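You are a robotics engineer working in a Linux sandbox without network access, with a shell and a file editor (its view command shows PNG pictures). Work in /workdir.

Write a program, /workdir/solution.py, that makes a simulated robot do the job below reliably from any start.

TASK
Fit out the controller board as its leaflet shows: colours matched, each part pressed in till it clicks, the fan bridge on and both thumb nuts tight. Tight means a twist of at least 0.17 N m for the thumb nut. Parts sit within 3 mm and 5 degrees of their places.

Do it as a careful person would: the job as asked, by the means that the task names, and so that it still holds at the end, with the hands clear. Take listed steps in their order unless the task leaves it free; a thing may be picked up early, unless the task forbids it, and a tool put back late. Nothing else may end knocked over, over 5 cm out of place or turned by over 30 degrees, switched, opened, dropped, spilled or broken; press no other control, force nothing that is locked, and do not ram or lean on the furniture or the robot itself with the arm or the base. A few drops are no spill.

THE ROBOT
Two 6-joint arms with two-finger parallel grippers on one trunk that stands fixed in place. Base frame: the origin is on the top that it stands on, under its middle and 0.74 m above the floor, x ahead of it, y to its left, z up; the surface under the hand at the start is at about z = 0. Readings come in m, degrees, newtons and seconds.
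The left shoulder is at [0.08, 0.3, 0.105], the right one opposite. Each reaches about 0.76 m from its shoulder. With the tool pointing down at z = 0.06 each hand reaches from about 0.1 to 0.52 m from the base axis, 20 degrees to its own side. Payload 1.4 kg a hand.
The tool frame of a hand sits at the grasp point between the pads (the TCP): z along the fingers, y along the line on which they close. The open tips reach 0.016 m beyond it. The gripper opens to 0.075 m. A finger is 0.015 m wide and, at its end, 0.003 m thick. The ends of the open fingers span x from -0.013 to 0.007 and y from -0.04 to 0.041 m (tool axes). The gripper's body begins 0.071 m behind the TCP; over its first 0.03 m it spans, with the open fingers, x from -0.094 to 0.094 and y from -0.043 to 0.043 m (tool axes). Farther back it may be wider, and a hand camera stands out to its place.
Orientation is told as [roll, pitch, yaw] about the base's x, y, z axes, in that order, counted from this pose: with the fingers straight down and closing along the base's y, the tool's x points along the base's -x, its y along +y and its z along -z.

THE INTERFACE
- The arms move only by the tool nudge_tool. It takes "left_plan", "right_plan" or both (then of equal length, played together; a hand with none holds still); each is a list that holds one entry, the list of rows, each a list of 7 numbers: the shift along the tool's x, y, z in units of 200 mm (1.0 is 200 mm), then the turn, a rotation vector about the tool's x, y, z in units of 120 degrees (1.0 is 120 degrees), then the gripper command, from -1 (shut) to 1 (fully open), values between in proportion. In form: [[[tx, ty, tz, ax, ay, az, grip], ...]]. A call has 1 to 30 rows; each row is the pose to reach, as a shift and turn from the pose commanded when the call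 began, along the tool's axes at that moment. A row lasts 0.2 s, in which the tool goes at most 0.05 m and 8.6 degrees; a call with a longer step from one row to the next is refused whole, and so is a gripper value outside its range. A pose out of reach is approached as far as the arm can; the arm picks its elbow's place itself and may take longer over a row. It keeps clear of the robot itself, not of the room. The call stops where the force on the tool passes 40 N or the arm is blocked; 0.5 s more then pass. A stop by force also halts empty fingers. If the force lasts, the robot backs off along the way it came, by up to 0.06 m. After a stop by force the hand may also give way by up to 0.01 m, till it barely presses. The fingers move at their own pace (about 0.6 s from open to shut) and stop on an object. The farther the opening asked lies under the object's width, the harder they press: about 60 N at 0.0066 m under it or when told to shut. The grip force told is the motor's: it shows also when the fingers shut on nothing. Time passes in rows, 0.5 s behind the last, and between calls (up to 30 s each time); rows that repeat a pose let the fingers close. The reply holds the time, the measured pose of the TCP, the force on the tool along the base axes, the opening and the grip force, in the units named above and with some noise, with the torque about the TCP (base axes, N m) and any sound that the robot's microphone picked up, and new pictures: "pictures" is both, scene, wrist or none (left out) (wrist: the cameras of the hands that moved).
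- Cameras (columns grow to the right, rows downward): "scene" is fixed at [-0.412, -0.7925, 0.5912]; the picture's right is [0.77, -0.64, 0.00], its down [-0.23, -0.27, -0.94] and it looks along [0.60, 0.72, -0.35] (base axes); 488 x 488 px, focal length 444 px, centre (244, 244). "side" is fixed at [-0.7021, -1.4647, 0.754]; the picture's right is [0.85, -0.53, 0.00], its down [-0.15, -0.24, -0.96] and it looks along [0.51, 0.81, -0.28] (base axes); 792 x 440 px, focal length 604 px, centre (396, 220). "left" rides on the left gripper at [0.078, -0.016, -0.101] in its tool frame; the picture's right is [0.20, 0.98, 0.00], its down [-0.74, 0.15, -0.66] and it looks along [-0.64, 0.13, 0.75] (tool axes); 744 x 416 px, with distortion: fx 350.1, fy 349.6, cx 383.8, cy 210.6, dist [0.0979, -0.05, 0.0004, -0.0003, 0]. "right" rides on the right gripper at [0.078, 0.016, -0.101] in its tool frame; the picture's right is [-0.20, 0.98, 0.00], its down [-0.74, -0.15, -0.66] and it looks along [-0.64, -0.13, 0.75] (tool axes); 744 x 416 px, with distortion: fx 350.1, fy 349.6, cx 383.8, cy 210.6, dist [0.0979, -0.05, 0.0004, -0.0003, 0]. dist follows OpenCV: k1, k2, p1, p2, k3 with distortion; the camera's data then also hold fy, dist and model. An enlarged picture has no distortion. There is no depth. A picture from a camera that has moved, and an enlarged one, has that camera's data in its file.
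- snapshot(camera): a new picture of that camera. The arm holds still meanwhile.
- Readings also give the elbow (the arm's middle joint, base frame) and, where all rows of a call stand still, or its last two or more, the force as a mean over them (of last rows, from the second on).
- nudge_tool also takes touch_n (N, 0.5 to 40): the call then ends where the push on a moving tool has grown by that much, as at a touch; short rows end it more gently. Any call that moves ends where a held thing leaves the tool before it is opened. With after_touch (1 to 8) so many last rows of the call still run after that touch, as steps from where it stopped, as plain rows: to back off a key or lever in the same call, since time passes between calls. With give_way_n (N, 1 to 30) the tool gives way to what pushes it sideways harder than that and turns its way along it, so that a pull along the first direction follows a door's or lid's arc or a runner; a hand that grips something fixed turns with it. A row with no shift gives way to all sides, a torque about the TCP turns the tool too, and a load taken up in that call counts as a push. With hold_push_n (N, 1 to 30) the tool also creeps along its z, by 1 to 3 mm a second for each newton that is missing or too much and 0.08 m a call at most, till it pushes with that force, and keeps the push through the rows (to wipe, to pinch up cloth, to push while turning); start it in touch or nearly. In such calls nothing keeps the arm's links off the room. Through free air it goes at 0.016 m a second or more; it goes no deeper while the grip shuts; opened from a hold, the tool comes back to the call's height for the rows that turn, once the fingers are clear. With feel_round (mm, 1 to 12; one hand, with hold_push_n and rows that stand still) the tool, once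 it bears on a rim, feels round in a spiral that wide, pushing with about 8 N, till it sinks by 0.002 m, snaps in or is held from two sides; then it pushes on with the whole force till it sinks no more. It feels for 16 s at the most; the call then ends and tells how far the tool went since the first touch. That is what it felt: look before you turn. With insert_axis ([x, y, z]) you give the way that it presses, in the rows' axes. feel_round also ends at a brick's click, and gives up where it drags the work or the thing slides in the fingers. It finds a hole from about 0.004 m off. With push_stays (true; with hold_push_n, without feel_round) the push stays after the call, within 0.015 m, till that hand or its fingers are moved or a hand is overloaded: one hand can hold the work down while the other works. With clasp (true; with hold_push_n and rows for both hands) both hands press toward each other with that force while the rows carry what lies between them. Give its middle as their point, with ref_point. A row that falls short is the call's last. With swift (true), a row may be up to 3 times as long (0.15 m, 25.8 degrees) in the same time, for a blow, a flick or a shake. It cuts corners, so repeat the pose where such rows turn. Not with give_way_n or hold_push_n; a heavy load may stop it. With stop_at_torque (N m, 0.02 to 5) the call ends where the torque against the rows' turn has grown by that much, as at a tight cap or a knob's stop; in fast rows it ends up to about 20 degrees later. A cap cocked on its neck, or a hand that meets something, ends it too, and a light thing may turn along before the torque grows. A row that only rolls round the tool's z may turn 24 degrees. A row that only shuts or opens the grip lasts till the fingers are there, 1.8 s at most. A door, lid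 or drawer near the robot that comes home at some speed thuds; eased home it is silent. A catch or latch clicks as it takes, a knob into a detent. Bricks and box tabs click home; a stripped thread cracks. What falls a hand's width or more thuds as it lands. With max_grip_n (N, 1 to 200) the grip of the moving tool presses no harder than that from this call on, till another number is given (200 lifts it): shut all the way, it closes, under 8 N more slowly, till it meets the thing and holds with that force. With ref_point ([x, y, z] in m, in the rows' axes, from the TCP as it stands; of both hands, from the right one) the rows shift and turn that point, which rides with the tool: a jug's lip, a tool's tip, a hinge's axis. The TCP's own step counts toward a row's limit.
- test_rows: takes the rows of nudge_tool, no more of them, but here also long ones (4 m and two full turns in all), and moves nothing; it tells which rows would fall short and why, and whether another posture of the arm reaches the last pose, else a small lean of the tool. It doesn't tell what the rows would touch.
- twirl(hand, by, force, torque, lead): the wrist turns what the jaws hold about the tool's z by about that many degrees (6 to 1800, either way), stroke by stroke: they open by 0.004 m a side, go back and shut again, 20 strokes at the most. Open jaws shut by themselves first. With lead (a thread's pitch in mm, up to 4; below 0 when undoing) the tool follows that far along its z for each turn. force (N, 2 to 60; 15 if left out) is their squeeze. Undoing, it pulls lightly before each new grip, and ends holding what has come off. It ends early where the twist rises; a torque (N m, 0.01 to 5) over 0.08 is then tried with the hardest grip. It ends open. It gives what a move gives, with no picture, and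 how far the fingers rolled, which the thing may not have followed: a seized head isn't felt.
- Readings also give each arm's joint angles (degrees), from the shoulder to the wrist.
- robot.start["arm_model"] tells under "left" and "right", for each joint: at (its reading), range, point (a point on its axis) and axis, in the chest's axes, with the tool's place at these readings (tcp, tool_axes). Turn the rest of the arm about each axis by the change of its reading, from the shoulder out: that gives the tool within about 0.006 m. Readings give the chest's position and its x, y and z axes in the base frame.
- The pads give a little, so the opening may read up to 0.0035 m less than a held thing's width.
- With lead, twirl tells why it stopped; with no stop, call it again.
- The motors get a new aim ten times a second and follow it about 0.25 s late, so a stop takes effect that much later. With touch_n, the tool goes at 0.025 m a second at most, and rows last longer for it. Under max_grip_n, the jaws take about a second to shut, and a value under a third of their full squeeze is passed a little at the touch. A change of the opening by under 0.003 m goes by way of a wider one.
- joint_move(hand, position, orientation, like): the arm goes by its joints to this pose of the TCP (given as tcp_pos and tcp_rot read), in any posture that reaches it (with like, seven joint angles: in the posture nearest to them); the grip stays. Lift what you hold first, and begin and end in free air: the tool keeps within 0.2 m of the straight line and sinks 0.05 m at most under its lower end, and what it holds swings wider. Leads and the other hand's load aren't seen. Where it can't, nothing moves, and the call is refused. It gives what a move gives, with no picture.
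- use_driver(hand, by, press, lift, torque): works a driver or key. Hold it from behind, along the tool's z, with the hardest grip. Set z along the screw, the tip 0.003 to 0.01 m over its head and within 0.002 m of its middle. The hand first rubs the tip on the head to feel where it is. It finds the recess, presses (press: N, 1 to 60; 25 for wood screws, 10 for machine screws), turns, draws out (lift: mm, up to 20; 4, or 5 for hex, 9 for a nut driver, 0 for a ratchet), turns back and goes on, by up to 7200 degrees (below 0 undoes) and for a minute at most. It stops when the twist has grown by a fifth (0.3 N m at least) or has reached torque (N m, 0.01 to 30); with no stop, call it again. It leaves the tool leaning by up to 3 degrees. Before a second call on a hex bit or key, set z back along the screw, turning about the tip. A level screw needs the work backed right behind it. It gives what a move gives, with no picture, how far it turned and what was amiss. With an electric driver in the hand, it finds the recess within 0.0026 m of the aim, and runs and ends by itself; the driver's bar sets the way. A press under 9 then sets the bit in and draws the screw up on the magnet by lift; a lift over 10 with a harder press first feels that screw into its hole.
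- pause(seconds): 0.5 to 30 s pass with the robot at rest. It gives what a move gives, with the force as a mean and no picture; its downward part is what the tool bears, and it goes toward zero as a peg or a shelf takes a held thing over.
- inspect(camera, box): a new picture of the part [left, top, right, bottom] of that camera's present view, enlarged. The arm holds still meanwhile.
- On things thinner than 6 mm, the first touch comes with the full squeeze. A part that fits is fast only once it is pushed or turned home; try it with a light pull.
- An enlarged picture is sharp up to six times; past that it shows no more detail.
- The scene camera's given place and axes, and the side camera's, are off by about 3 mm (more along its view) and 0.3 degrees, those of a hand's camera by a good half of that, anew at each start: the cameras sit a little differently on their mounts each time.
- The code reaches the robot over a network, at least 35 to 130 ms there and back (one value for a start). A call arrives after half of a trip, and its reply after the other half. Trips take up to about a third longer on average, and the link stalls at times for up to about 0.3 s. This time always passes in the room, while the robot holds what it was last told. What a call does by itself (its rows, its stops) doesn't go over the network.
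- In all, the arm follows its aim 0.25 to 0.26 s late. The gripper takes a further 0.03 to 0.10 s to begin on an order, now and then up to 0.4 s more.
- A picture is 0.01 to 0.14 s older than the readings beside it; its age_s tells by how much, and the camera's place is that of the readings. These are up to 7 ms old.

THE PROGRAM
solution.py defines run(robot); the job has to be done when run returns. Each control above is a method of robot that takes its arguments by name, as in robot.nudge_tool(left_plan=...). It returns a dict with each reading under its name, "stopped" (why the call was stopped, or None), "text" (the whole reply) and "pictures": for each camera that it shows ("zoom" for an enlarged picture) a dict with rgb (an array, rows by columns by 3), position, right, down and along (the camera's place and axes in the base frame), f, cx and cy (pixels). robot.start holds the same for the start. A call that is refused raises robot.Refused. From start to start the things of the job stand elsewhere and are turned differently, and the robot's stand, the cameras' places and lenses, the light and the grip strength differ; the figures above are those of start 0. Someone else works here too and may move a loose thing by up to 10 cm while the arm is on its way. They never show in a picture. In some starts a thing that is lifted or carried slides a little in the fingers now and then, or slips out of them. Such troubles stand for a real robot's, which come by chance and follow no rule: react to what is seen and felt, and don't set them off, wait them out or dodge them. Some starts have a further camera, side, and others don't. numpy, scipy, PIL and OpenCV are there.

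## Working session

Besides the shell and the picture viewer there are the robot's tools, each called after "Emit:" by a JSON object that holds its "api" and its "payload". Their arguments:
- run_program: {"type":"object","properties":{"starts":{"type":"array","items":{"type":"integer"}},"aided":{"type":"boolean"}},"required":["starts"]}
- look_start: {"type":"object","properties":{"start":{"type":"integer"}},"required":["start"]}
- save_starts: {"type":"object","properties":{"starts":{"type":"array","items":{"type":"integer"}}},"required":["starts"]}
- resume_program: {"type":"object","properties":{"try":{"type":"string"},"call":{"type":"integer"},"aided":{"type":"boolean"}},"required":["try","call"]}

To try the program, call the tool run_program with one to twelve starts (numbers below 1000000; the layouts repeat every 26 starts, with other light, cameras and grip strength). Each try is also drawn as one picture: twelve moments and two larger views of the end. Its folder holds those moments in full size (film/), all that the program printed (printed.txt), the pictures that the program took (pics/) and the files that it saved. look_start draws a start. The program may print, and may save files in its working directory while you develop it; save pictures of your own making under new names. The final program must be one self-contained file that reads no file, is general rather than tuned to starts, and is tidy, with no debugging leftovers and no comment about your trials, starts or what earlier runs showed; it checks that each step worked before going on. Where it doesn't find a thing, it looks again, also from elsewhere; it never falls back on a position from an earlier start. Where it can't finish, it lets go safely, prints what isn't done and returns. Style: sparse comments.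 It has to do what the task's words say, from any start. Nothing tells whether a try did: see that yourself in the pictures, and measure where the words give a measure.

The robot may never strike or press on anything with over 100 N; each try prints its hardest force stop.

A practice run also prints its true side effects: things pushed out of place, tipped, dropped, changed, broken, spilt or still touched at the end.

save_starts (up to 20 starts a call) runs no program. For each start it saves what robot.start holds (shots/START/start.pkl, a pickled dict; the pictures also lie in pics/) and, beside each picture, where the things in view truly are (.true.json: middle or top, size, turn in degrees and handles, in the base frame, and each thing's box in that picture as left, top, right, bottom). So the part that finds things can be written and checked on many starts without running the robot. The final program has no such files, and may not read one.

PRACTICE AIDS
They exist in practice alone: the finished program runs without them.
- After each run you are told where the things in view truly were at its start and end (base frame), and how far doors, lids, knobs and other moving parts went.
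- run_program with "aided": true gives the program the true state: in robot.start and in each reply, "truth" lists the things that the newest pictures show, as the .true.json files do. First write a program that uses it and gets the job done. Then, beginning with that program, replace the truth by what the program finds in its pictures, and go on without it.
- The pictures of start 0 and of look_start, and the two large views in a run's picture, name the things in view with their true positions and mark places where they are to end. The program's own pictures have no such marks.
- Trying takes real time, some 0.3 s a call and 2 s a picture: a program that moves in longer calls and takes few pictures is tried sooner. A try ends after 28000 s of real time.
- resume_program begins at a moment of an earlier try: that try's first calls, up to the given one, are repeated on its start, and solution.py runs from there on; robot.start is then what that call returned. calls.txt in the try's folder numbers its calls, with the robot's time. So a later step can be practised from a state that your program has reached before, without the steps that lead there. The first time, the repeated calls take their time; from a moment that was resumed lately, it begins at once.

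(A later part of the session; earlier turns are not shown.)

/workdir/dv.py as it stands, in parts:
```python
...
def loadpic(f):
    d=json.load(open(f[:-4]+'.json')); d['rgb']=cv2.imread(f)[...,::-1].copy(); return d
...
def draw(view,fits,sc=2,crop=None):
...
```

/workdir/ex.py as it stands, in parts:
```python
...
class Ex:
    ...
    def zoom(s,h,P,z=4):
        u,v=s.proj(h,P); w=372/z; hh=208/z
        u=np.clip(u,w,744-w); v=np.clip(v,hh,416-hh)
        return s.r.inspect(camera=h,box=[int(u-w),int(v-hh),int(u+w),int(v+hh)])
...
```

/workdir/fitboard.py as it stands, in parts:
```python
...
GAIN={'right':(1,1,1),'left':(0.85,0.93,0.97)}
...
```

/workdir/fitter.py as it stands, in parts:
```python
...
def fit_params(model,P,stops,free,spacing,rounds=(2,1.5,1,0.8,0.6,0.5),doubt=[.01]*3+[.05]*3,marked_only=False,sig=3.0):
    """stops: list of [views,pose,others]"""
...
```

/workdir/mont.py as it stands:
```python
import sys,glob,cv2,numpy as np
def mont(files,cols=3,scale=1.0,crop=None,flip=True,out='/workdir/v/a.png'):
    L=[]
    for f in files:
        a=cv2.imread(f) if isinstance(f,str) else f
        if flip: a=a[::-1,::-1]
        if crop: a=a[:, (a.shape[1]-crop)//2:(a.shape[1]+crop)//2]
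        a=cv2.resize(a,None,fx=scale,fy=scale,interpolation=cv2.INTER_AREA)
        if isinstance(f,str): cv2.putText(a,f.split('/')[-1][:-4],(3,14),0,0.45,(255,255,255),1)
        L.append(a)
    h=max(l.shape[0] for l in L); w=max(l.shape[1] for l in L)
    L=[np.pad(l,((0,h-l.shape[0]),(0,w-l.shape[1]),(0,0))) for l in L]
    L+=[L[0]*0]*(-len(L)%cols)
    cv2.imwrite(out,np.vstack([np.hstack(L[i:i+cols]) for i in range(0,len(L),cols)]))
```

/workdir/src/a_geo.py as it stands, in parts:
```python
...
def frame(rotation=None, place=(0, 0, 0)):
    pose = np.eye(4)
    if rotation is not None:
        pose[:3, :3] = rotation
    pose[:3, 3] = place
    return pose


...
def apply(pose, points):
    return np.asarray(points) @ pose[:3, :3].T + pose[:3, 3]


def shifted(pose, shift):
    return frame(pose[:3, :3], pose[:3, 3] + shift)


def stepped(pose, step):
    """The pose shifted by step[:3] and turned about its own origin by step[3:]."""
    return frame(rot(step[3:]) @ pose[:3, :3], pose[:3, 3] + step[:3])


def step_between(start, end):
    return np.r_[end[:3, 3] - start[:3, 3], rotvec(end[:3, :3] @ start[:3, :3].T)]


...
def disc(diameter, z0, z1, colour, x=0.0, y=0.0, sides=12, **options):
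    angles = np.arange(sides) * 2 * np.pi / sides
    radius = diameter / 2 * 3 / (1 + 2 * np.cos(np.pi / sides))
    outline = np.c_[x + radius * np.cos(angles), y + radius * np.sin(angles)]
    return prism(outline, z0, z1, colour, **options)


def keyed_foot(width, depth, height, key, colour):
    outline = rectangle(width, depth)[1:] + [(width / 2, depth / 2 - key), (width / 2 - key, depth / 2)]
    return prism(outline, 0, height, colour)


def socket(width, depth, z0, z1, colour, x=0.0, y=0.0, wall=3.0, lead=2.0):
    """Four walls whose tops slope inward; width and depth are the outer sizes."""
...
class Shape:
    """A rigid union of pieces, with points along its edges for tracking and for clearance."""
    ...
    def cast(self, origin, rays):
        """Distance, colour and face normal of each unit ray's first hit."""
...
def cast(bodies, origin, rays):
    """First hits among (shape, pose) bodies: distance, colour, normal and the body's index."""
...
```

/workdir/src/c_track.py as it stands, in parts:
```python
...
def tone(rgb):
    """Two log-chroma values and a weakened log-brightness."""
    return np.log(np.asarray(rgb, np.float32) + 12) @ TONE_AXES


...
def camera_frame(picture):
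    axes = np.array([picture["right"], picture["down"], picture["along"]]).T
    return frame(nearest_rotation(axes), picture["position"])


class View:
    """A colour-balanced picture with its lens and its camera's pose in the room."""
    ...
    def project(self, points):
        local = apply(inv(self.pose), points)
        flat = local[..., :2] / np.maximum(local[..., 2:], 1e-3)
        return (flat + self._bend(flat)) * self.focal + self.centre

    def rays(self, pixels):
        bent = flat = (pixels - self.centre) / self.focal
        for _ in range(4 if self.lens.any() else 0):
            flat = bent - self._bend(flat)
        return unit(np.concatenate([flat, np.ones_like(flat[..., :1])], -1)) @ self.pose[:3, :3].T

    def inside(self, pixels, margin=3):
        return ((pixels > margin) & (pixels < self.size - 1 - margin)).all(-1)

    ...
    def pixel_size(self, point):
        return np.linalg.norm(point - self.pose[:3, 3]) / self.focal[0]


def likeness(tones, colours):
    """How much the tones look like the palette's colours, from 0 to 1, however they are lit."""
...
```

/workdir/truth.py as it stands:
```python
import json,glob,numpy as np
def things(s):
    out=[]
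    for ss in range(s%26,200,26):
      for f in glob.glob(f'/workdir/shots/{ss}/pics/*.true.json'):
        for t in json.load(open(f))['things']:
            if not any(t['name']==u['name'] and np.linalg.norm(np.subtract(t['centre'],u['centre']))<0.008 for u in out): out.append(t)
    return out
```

View /workdir/start0/pics/000_scene.png

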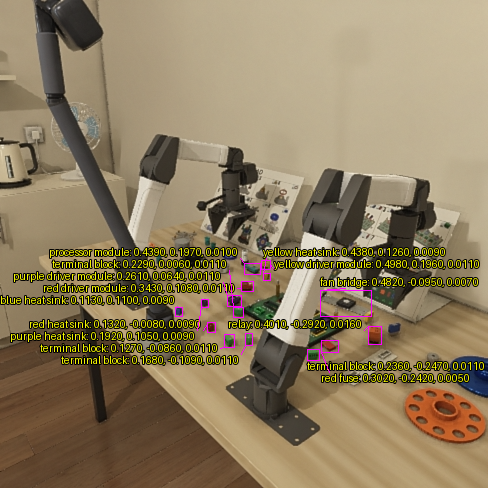

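```bash
cd /workdir; ls runs/005_start0/pics/*.png | wc -l; ls runs/005_start0/pics | grep png | tr '\n' ' '; echo; ls runs/006_start0/pics | grep png | tr '\n' ' '; python -c "
from truth import *
for t in things(0): print(t)
"; cat runs/005_start0/calls.txt | head -30
```

```text
34
000_left.png 000_right.png 000_scene.png 000_side.png 002_zoom.png 004_zoom.png 007_zoom.png 009_zoom.png 011_zoom.png 014_zoom.png 016_zoom.png 019_zoom.png 021_zoom.png 024_zoom.png 026_zoom.png 029_zoom.png 032_zoom.png 035_zoom.png 037_zoom.png 039_zoom.png 042_zoom.png 044_zoom.png 048_zoom.png 050_zoom.png 053_zoom.png 055_zoom.png 058_zoom.png 060_zoom.png 062_zoom.png 065_zoom.png 067_zoom.png 069_zoom.png 072_zoom.png 074_zoom.png 
000_left.png 000_right.png 000_scene.png 000_side.png 002_zoom.png 004_zoom.png 007_zoom.png 009_zoom.png 011_zoom.png 014_zoom.png 016_zoom.png 018_zoom.png 022_zoom.png 024_zoom.png 026_zoom.png 027_right.png 029_zoom.png 030_zoom.png 031_zoom.png 032_right.png 033_zoom.png 034_zoom.png 035_zoom.png 036_right.png 037_zoom.png 038_zoom.png 039_zoom.png 040_right.png 042_zoom.png 043_zoom.png 044_zoom.png 045_right.png 046_zoom.png 047_zoom.png 048_zoom.png 049_right.png 051_zoom.png 052_zoom.png 053_zoom.png 054_right.png 055_zoom.png 056_zoom.png 057_zoom.png 060_left.png 061_zoom.png 062_zoom.png 063_zoom.png 064_left.png 066_zoom.png 067_zoom.png 068_zoom.png 069_left.png 070_zoom.png 071_zoom.png 072_zoom.png 073_left.png 075_left.png 076_left.png 077_zoom.png {'name': 'fan bridge', 'centre': [0.482, -0.095, 0.007], 'size': [0.222, 0.04, 0.014], 'yaw': -80.0, 'tilt': 0, 'foot_top_z': [0.0, 0.014], 'box': [454, 278, 516, 301]}
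{'name': 'red driver module', 'centre': [0.343, 0.108, 0.011], 'size': [0.023, 0.033, 0.022], 'yaw': 56.0, 'tilt': 0, 'foot_top_z': [0.0, 0.022], 'box': [407, 271, 417, 279]}
{'name': 'red heat sink', 'centre': [0.132, -0.008, 0.009], 'size': [0.014, 0.014, 0.017], 'yaw': 78.0, 'tilt': 0, 'foot_top_z': [0.0, 0.017], 'box': [372, 298, 378, 305]}
{'name': 'blue driver module', 'centre': [0.181, -0.225, 0.011], 'size': [0.023, 0.033, 0.022], 'yaw': 56.0, 'tilt': 0, 'foot_top_z': [0.0, 0.022], 'box': [425, 319, 436, 330]}
{'name': 'blue heat sink', 'centre': [0.113, 0.11, 0.009], 'size': [0.014, 0.014, 0.017], 'yaw': -151.0, 'tilt': 0, 'foot_top_z': [0.0, 0.017], 'box': [348, 286, 354, 294]}
{'name': 'yellow driver module', 'centre': [0.498, 0.196, 0.011], 'size': [0.023, 0.033, 0.022], 'yaw': 128.0, 'tilt': 0, 'foot_top_z': [0.0, 0.022]}
{'name': 'yellow heat sink', 'centre': [0.438, 0.126, 0.009], 'size': [0.014, 0.014, 0.017], 'yaw': 13.0, 'tilt': 0, 'foot_top_z': [0.0, 0.017]}
{'name': 'purple driver module', 'centre': [0.261, 0.064, 0.011], 'size': [0.023, 0.033, 0.022], 'yaw': 99.0, 'tilt': 0, 'foot_top_z': [0.0, 0.022], 'box': [393, 280, 405, 289]}
{'name': 'purple heat sink', 'centre': [0.192, 0.105, 0.009], 'size': [0.014, 0.014, 0.017], 'yaw': 91.0, 'tilt': 0, 'foot_top_z': [0.0, 0.017], 'box': [371, 282, 377, 289]}
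{'name': 'terminal block', 'centre': [0.127, -0.086, 0.011], 'size': [0.023, 0.014, 0.021], 'yaw': -100.0, 'tilt': 0, 'foot_top_z': [0.0, 0.021], 'box': [383, 306, 391, 316]}
{'name': 'terminal block', 'centre': [0.229, 0.006, 0.011], 'size': [0.023, 0.014, 0.021], 'yaw': 126.0, 'tilt': 0, 'foot_top_z': [0.0, 0.021], 'box': [396, 288, 404, 297]}
{'name': 'terminal block', 'centre': [0.168, -0.109, 0.011], 'size': [0.023, 0.014, 0.021], 'yaw': -132.0, 'tilt': 0, 'foot_top_z': [0.0, 0.021]}
{'name': 'terminal block', 'centre': [0.236, -0.247, 0.011], 'size': [0.023, 0.014, 0.021], 'yaw': -32.0, 'tilt': 0, 'foot_top_z': [0.0, 0.021], 'box': [446, 318, 455, 327]}
{'name': 'processor module', 'centre': [0.439, 0.197, 0.01], 'size': [0.052, 0.022, 0.02], 'yaw': 89.0, 'tilt': 0, 'foot_top_z': [0.0, 0.02], 'box': [415, 258, 423, 266]}
{'name': 'relay', 'centre': [0.401, -0.292, 0.016], 'size': [0.026, 0.026, 0.032], 'yaw': 31.0, 'tilt': 0, 'foot_top_z': [0.0, 0.032], 'box': [501, 306, 513, 321]}
{'name': 'red fuse', 'centre': [0.302, -0.242, 0.005], 'size': [0.009, 0.029, 0.029], 'yaw': 179.0, 'tilt': 93, 'foot_top_z': [0.0, 0.011], 'box': [461, 315, 475, 323]}
{'name': 'blue fuse', 'centre': [0.462, -0.305, 0.015], 'size': [0.009, 0.029, 0.029], 'yaw': 70.0, 'tilt': 0, 'foot_top_z': [0.0, 0.029]}
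1 1.6 s nudge_tool
2 1.7 s inspect
3 4.8 s nudge_tool
4 4.9 s inspect
5 9.3 s nudge_tool
6 9.4 s inspect
7 12.3 s nudge_tool
8 12.4 s inspect
9 13.5 s nudge_tool
10 13.6 s inspect
11 17.4 s nudge_tool
12 17.5 s inspect
13 20.2 s nudge_tool
14 20.3 s inspect
15 22.9 s nudge_tool
16 23.1 s inspect
17 26.7 s nudge_tool
18 26.9 s inspect
19 29.5 s nudge_tool
20 29.6 s inspect
21 31.8 s nudge_tool
22 32.0 s inspect
23 35.0 s nudge_tool
24 35.1 s inspect
25 37.6 s nudge_tool
26 39.2 s nudge_tool
27 39.4 s inspect
28 41.6 s nudge_tool
29 41.7 s inspect
30 44.0 s nudge_tool
```

```bash
cd /workdir; python -c "
from mont import *
fs=sorted(glob.glob('runs/005_start0/pics/*zoom.png'))
mont(fs[:15],5,0.75,crop=460)
mont(fs[15:],5,0.75,crop=460,out='v/b.png')
"
```

```text
(no output)
```

View /workdir/v/a.png

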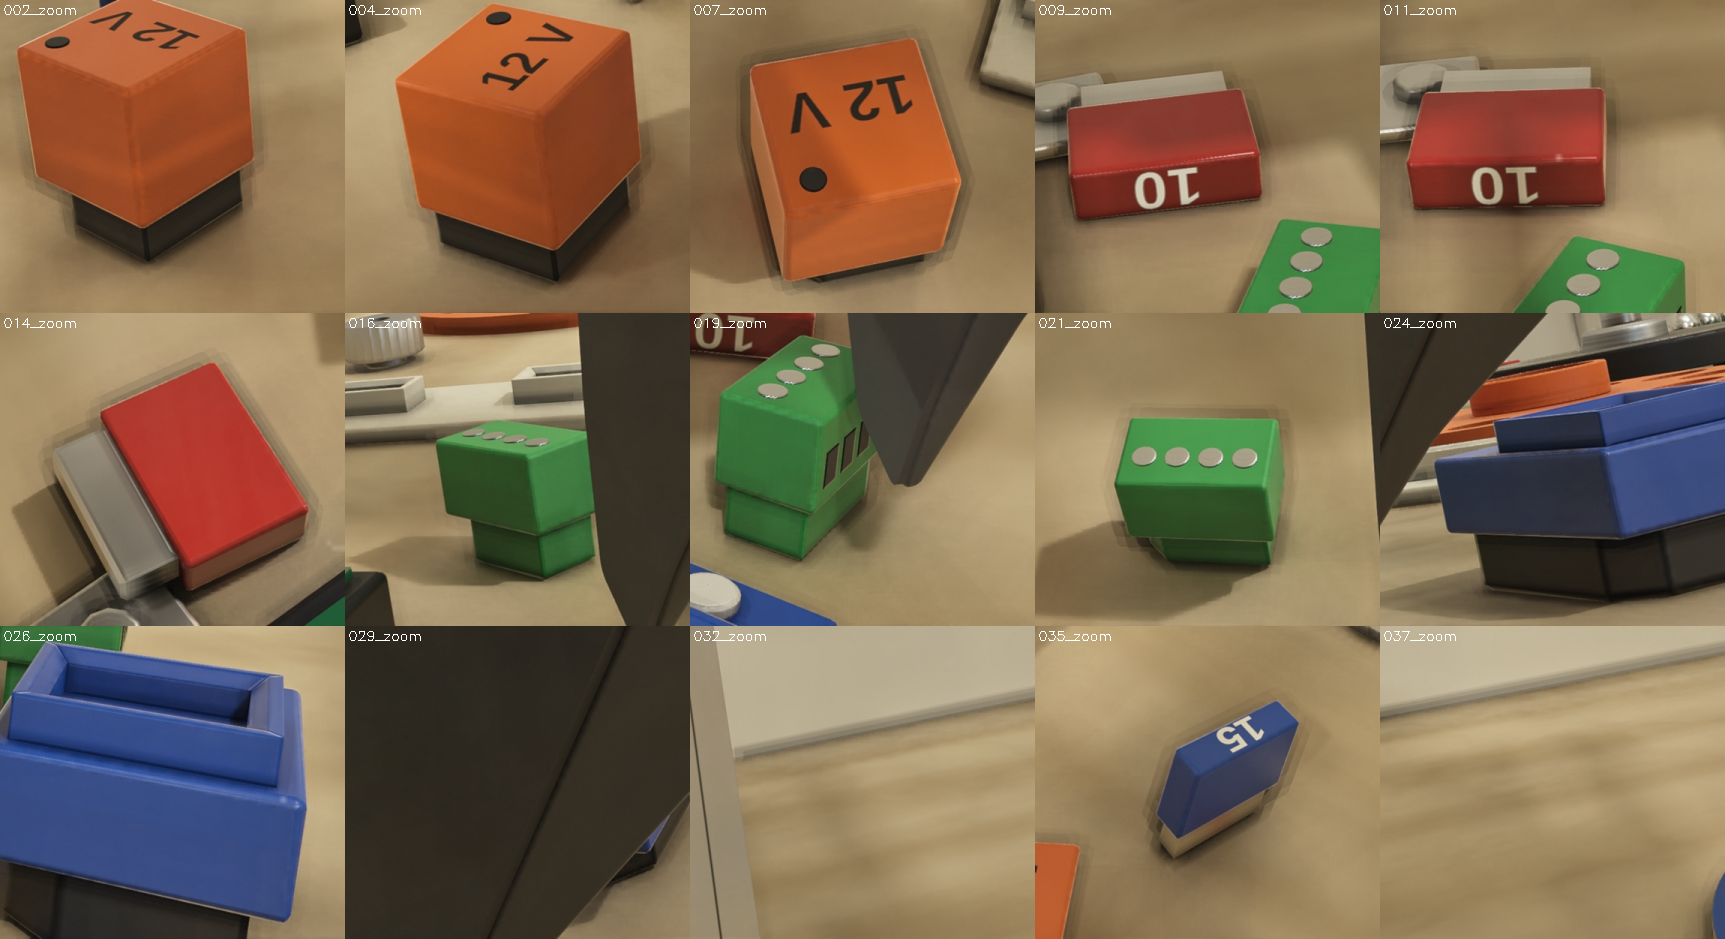

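View /workdir/v/b.png

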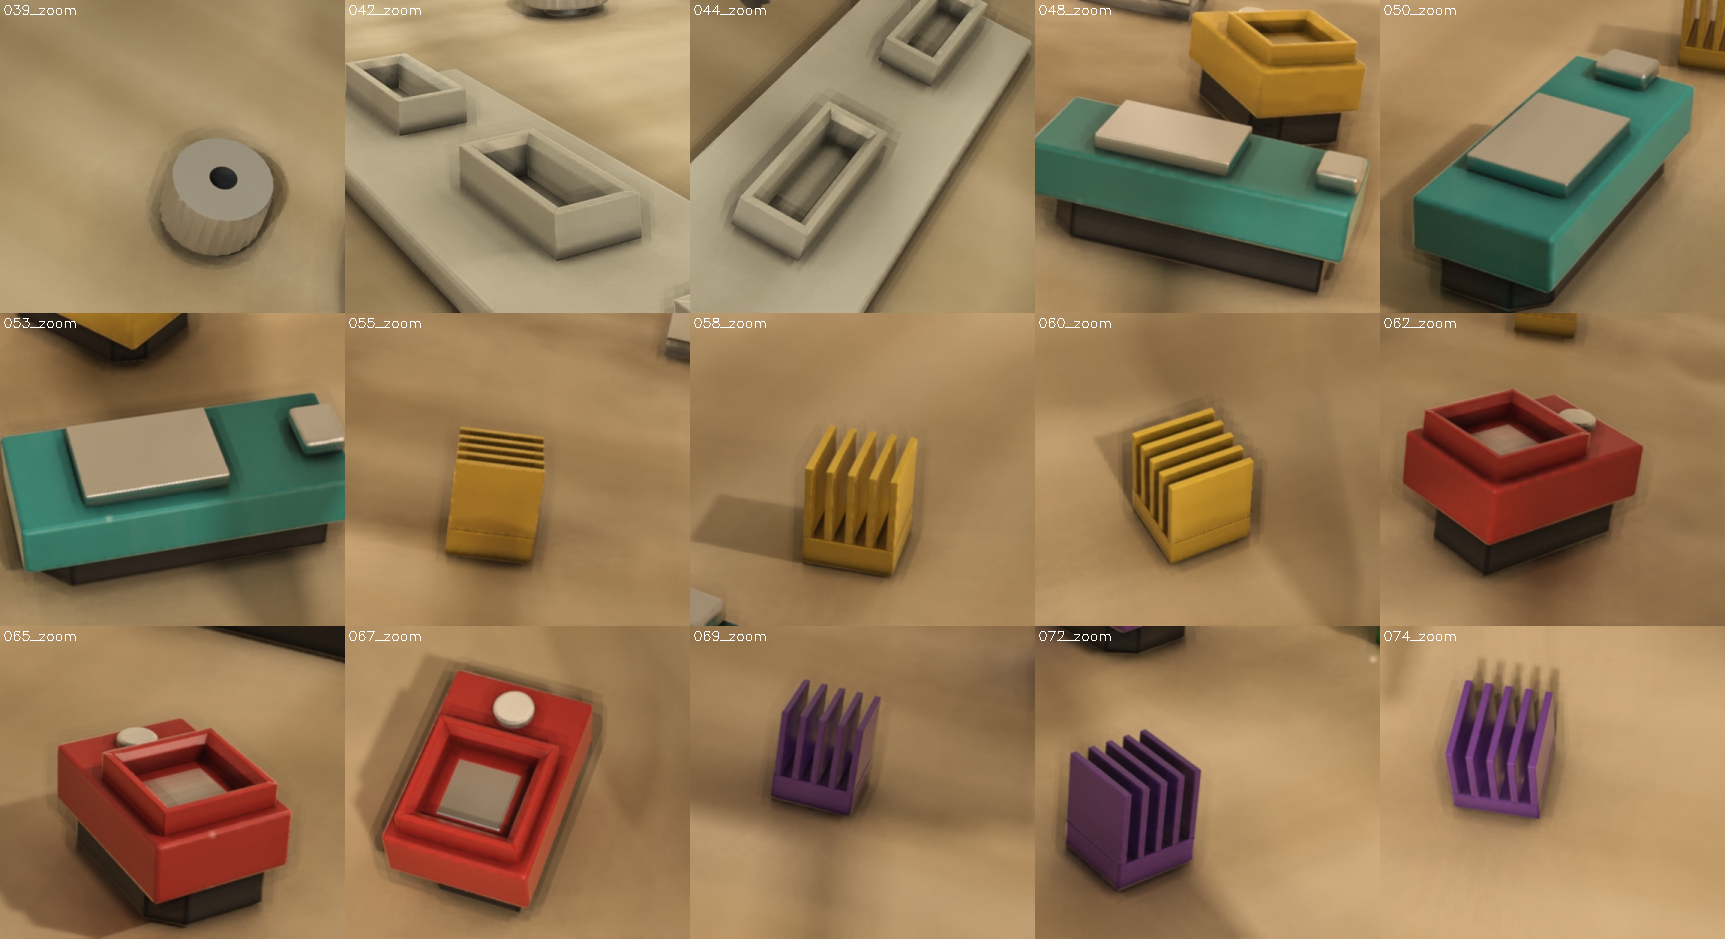

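```bash
cd /workdir; python -c "
from mont import *
fs=sorted(glob.glob('runs/006_start0/pics/*zoom.png'))
mont(fs[:11]+fs[-1:],3,0.75)
mont(fs[11:23],3,0.75,out='v/b.png')
"
```

```text
(no output)
```

View /workdir/v/a.png

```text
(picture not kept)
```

View /workdir/v/b.png

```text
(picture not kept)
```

```bash
cd /workdir; python -c "
from truth import *
import collections
S=collections.defaultdict(collections.Counter)
for s in range(26):
    for t in things(s): S[t['name']][tuple(t['size'])]+=1
for k,v in S.items(): print(k,dict(v))
"; cat start0/pics/000_right.json | head -50
```

```text
fan bridge {(0.222, 0.04, 0.014): 26}
red driver module {(0.023, 0.033, 0.022): 26}
red heat sink {(0.014, 0.014, 0.017): 23}
blue driver module {(0.023, 0.033, 0.022): 26}
blue heat sink {(0.014, 0.014, 0.017): 24}
yellow driver module {(0.023, 0.033, 0.022): 25}
yellow heat sink {(0.014, 0.014, 0.017): 24}
purple driver module {(0.023, 0.033, 0.022): 25}
purple heat sink {(0.014, 0.014, 0.017): 21}
terminal block {(0.023, 0.014, 0.021): 103}
processor module {(0.052, 0.022, 0.02): 26}
relay {(0.026, 0.026, 0.032): 26}
red fuse {(0.009, 0.029, 0.029): 26}
blue fuse {(0.009, 0.029, 0.029): 12}
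yellow fuse {(0.009, 0.029, 0.029): 5}
{"position": [0.3231, -0.2802, 0.2236], "right": [0.2006, 0.9797, 0.0015], "down": [0.7567, -0.156, 0.6349], "along": [0.6223, -0.1261, -0.7726], "f": 350.1, "cx": 383.8, "cy": 210.6, "fy": 349.6, "dist": [0.0979, -0.05, 0.0004, -0.0003, 0], "model": "radial", "age_s": 0.037}
```

```bash
cd /workdir; cat > fparts.py <<'E'
from fitboard import *
from fitter import fit_params
from truth import things
import sys
def O(p): return type('o',(),p)
def driver(p,c):
    g=O(p); t=g.fh+g.bh
    return [keyed_foot(g.fw,g.fd,g.fh,g.key,'black'),box(g.bw,g.bd,g.fh,t,c,bevel=g.bev),
      *socket(g.pw,g.pw,t,t+g.ph,c,0,g.py,g.wall,g.lead),box(g.pad,g.pad,t,t+.1,'steel',0,g.py),disc(g.dot,t,t+g.doth,'white',0,g.doty)]
def sink(p,c):
    g=O(p)
    return [box(g.bw,g.bd,0,g.bh,c,bevel=.3)]+[box(g.ft,g.bd,g.bh,g.h,c,x=i*(g.bw-g.ft)/4) for i in range(-2,3)]
def term(p,c):
    g=O(p); t=g.fh+g.bh
    return [keyed_foot(g.fw,g.fd,g.fh,g.key,c),box(g.bw,g.bd,g.fh,t,c,bevel=g.bev)]+[disc(g.sd,t,t+g.sh,'steel',(i-1.5)*g.sp,g.sy,sides=8) for i in range(4)]+[box(g.hw,.2,g.hz0,g.hz1,'black',(i-1.5)*g.sp,-g.bd/2) for i in range(4)]
def proc(p,c):
    g=O(p); t=g.fh+g.bh
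    return [keyed_foot(g.fw,g.fd,g.fh,g.key,'black'),box(g.bw,g.bd,g.fh,t,c,bevel=g.bev),box(g.cw,g.cd,t,t+g.ch,'steel',g.cx,0,bevel=.3),box(g.uw,g.ud,t,t+g.uh,'steel',g.ux,0,bevel=.5)]
def relay(p,c):
    g=O(p); t=g.fh+g.bh
    return [keyed_foot(g.fw,g.fw,g.fh,g.key,'black'),box(g.bw,g.bw,g.fh,t,c,bevel=g.bev),disc(g.dot,t,t+.2,'black',g.dx,g.dx,sides=8)]
def fuse(p,c):
    g=O(p); t=g.fh+g.bh
    return [box(g.fw,g.fd,0,g.fh,'steel',bevel=.3),box(g.bw,g.bd,g.fh,t,c,bevel=g.bev)]
def nut(p,c):
    g=O(p)
    return [disc(g.fd,0,g.fh,'black',sides=16),disc(g.d,g.fh,g.h,'steel',sides=24),disc(g.hole,g.h,g.h+.05,'black')]
def bridge(p,c):
    g=O(p); L=[box(g.L,g.W,0,g.t,'steel')]
    for k in(-1,1): L+=[box(g.fw,g.fw,g.t,g.h,'black',k*g.fx,bevel=g.bev),disc(g.hub,g.h,g.h+.3,'white',k*g.fx,sides=16),disc(g.hd,g.t,g.t+.05,'wood',k*g.hx)]
    return L
TABLE=(Shape([box(3000,3000,-30,0,'wood',traced=False)],5000),np.eye(4))
T={t['name']+str(i) if t['name'].startswith('term') else t['name']:t for i,t in enumerate(things(0))}
def tp(n):
    t=T[n]; return frame(rot(Z*t['yaw']*DEG),[*t['centre'][:2],0])
def view(run,n):
    p=loadpic(f'runs/00{run}_start0/pics/{n:03d}_zoom.png'); h='left' if (run==5 and n>=48) or (run==6 and n>=60) else 'right'
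    return View(p,camera_frame(p),GAIN[h])
def coarse(v,sh,pose,R=14,yaws=(0,)):
    """grid search by colour likeness"""
    g=np.stack(np.meshgrid(np.arange(2,742,5),np.arange(2,415,5)),-1).reshape(-1,2).astype(float)
    best=(-1e9,None); eye=v.pose[:3,3]; rays=v.rays(g); TT=tone(cv2.GaussianBlur(v.image,(0,0),1.5))
    for yaw in yaws:
      P=stepped(pose,np.r_[0,0,0,0,0,yaw*DEG])
      c=apply(P,sh.centre); k=sh.radius*1.3; gg=np.stack(np.meshgrid(*[np.linspace(-1,1,45)]*2),-1).reshape(-1,2)*k/v.pixel_size(c)+v.project(c)
      r,col,_,own=cast([(sh,P)],eye,v.rays(gg)); m=own>=0
      pts=eye+v.rays(gg[m])*r[m,None]; col=col[m]
      for dx in np.arange(-R,R+.1,1.):
        for dy in np.arange(-R,R+.1,1.):
          px=v.project(pts+[dx*MM,dy*MM,0]); ok=v.inside(px); i=px[ok].astype(int); tt=TT[i[:,1],i[:,0]]
          s=(likeness(tt,col[ok])-likeness(tt,0*col[ok])*.5-.1).sum()
          if s>best[0]: best=(s,shifted(P,[dx*MM,dy*MM,0]))
    return best[1]
def run(model,P,obs,free,spacing=0.7,out='a',R=14,rounds=(1.5,1.5,1,1,.7,.5,.4,.3,.3)):
    # obs: (run,n,colour,pose,yaws)
    S=[]; cols=[o[2] for o in obs]
    for r,n,c,pose,*yaws in obs:
        v=view(r,n); sh=Shape(model(P,c),spacing)
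        if c!=cols[0]:
            pass
        p=coarse(v,sh,pose,R,*yaws); F=Fit([v],sh,p,[.004]*3+[.03]*3,[TABLE2(p)],spans=(3,2,1.5)); S.append([[v],F.pose,[TABLE2(F.pose)]])
    P=fit_params(lambda p:model(p,cols[0]),P,S,free,spacing,rounds=rounds,doubt=[.004]*3+[.01]*3,sig=2)
    mont([draw(s[0][0],[s[3]],2,430) for s in S],4,out=f'v/{out}.png')
    for s,o in zip(S,obs): print(o[1],round(s[3].quality,2),step_between(o[3],s[1])*[1e3,1e3,1e3,57,57,57])
    return P
def TABLE2(p): return (TABLE[0],frame(None,[0,0,-0.02]))
if __name__=='__main__':
  w=sys.argv[1]
  if w=='relay':
    P=dict(fw=21,fh=8,key=4,bw=26,bh=24,bev=.6,dot=3.5,dx=8.5)
    run(relay,P,[(5,n,'orange',tp('relay')) for n in(2,4,7)],'fw fh bh dot dx'.split())
  if w=='driver':
    P=dict(fw=17,fd=27,fh=8,key=4,bw=23,bd=33,bh=10,bev=.6,pw=19.5,ph=4,py=4,wall=2.4,lead=1,pad=11,dot=6,doth=.6,doty=-11)
    run(driver,P,[(5,n,'red',tp('red driver module')) for n in(62,65,67)],[k for k in P if k not in('bd','bev')])
  if w=='sink':
    P=dict(bw=14,bd=14,bh=4,ft=1.2,h=17)
    run(sink,P,[(5,n,'purple',tp('purple heat sink')) for n in(69,72,74)],['bw','bd','ft','bh'],0.5)
  if w=='term':
    P=dict(fw=19,fd=10.5,fh=8,key=3,bw=23,bd=14,bh=12.5,bev=.5,sd=3.6,sh=.5,sp=5.2,sy=2,hw=3,hz0=11,hz1=16)
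    run(term,P,[(5,n,'green',tp('terminal block12')) for n in(16,19,21)],[k for k in P if k not in('bw','bev')],0.5)
  if w=='proc':
    P=dict(fw=45,fd=15.5,fh=8,key=4,bw=52,bd=22,bh=9,bev=.6,cw=22,cd=15,ch=2,cx=5,uw=7,ud=8,uh=3,ux=-21)
    run(proc,P,[(5,n,'teal',tp('processor module')) for n in(48,50,53)],[k for k in P if k not in('bw','bev')])
  if w=='fuse':
    P=dict(fw=5.5,fd=23,fh=8,bw=9,bd=29,bh=21,bev=.6)
    run(fuse,P,[(r,n,'blue',tp('blue fuse')) for r,n in((5,35),(6,2),(6,4))],[k for k in P if k not in('bd','bev')])
E
for w in relay driver; do python fparts.py $w | tail -5; cp v/a.png v/$w.png; done; for w in sink term proc fuse; do python fparts.py $w | tail -4; cp v/a.png v/$w.png; done; python -c "
import cv2,numpy as np
L=[cv2.imread(f'v/{w}.png')[:,:1290] for w in 'relay driver sink term proc fuse'.split()]
cv2.imwrite('v/a.png',np.vstack(L[:3])); cv2.imwrite('v/b.png',np.vstack(L[3:]))"
```

```text
0.3 0.792 0.01
fw=22.03(0.21), fh=7.70(0.20), bh=24.13(0.13), dot=3.94(0.14), dx=8.17(0.09)
2 0.8 [ 8.2   3.57  1.13 -0.96 -0.84  0.57]
4 0.85 [ 4.73  5.05 -2.55 -0.26 -2.72  1.88]
7 0.73 [ 2.17  1.6  -5.87  0.68 -1.69  2.27]
0.3 0.716 0.05
fw=17.97(0.37), fd=28.13(0.37), fh=7.56(0.21), key=4.27(0.40), bw=22.93(0.17), bh=10.26(0.17), pw=19.21(0.11), ph=3.91(0.08), py=4.99(0.10), wall=2.23(0.07), lead=1.00(0.09), pad=10.28(0.11), dot=6.47(0.15), doth=1.34(0.17), doty=-11.12(0.17)
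62 0.71 [ 8.66  7.03 -6.67  2.58  2.22 -2.65]
65 0.67 [ 0.93 -1.08 -6.99  1.25  1.78 -2.05]
67 0.77 [ 0.38  4.48 -1.36  0.69  2.72 -2.97]
bw=14.29(0.14), bd=14.22(0.21), ft=1.15(0.04), bh=4.69(0.16)
69 0.48 [17.57 10.44 -3.25  3.62  1.07 -2.11]
72 0.66 [11.89  5.46 -8.57  2.75  0.72 -1.41]
74 0.62 [ 7.21  9.95 -3.89  1.92  1.3  -1.91]
fw=20.07(0.33), fd=10.74(0.23), fh=7.61(0.25), key=3.46(0.53), bd=13.68(0.14), bh=12.88(0.22), sd=3.73(0.07), sh=0.10(0.06), sp=5.12(0.04), sy=1.56(0.07), hw=3.02(0.50), hz0=10.45(0.39), hz1=15.18(0.30)
16 0.71 [-2.46  8.98 -2.76  1.86  0.94  1.49]
19 0.63 [ 2.18  8.27  1.98  0.42 -0.85  2.18]
21 0.77 [ 3.01  4.36 -1.37  2.19 -1.73  2.32]
fw=45.57(0.36), fd=15.74(0.35), fh=7.60(0.21), key=3.91(0.30), bd=21.82(0.21), bh=8.53(0.17), cw=22.07(0.16), cd=15.98(0.17), ch=2.83(0.11), cx=5.00(0.12), uw=7.28(0.23), ud=9.26(0.26), uh=3.04(0.14), ux=-22.50(0.18)
48 0.47 [ 1.97  1.62 -6.81  2.01  1.21 -2.03]
50 0.37 [-1.23 -1.1  -3.11  0.15  1.14 -2.11]
53 0.59 [-0.76 -0.05 -3.03  0.87  1.26 -2.51]
fw=5.49(1.45), fd=22.95(1.67), fh=8.08(1.18), bw=9.14(0.16), bh=20.01(0.49)
35 0.33 [12.35 -0.17  0.12 -0.44 -1.79  2.35]
2 0.11 [10.94  3.71  1.59  0.16 -1.58  2.4 ]
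4 0.34 [ 4.72  0.97 -3.34  0.47  0.38  1.91]
```

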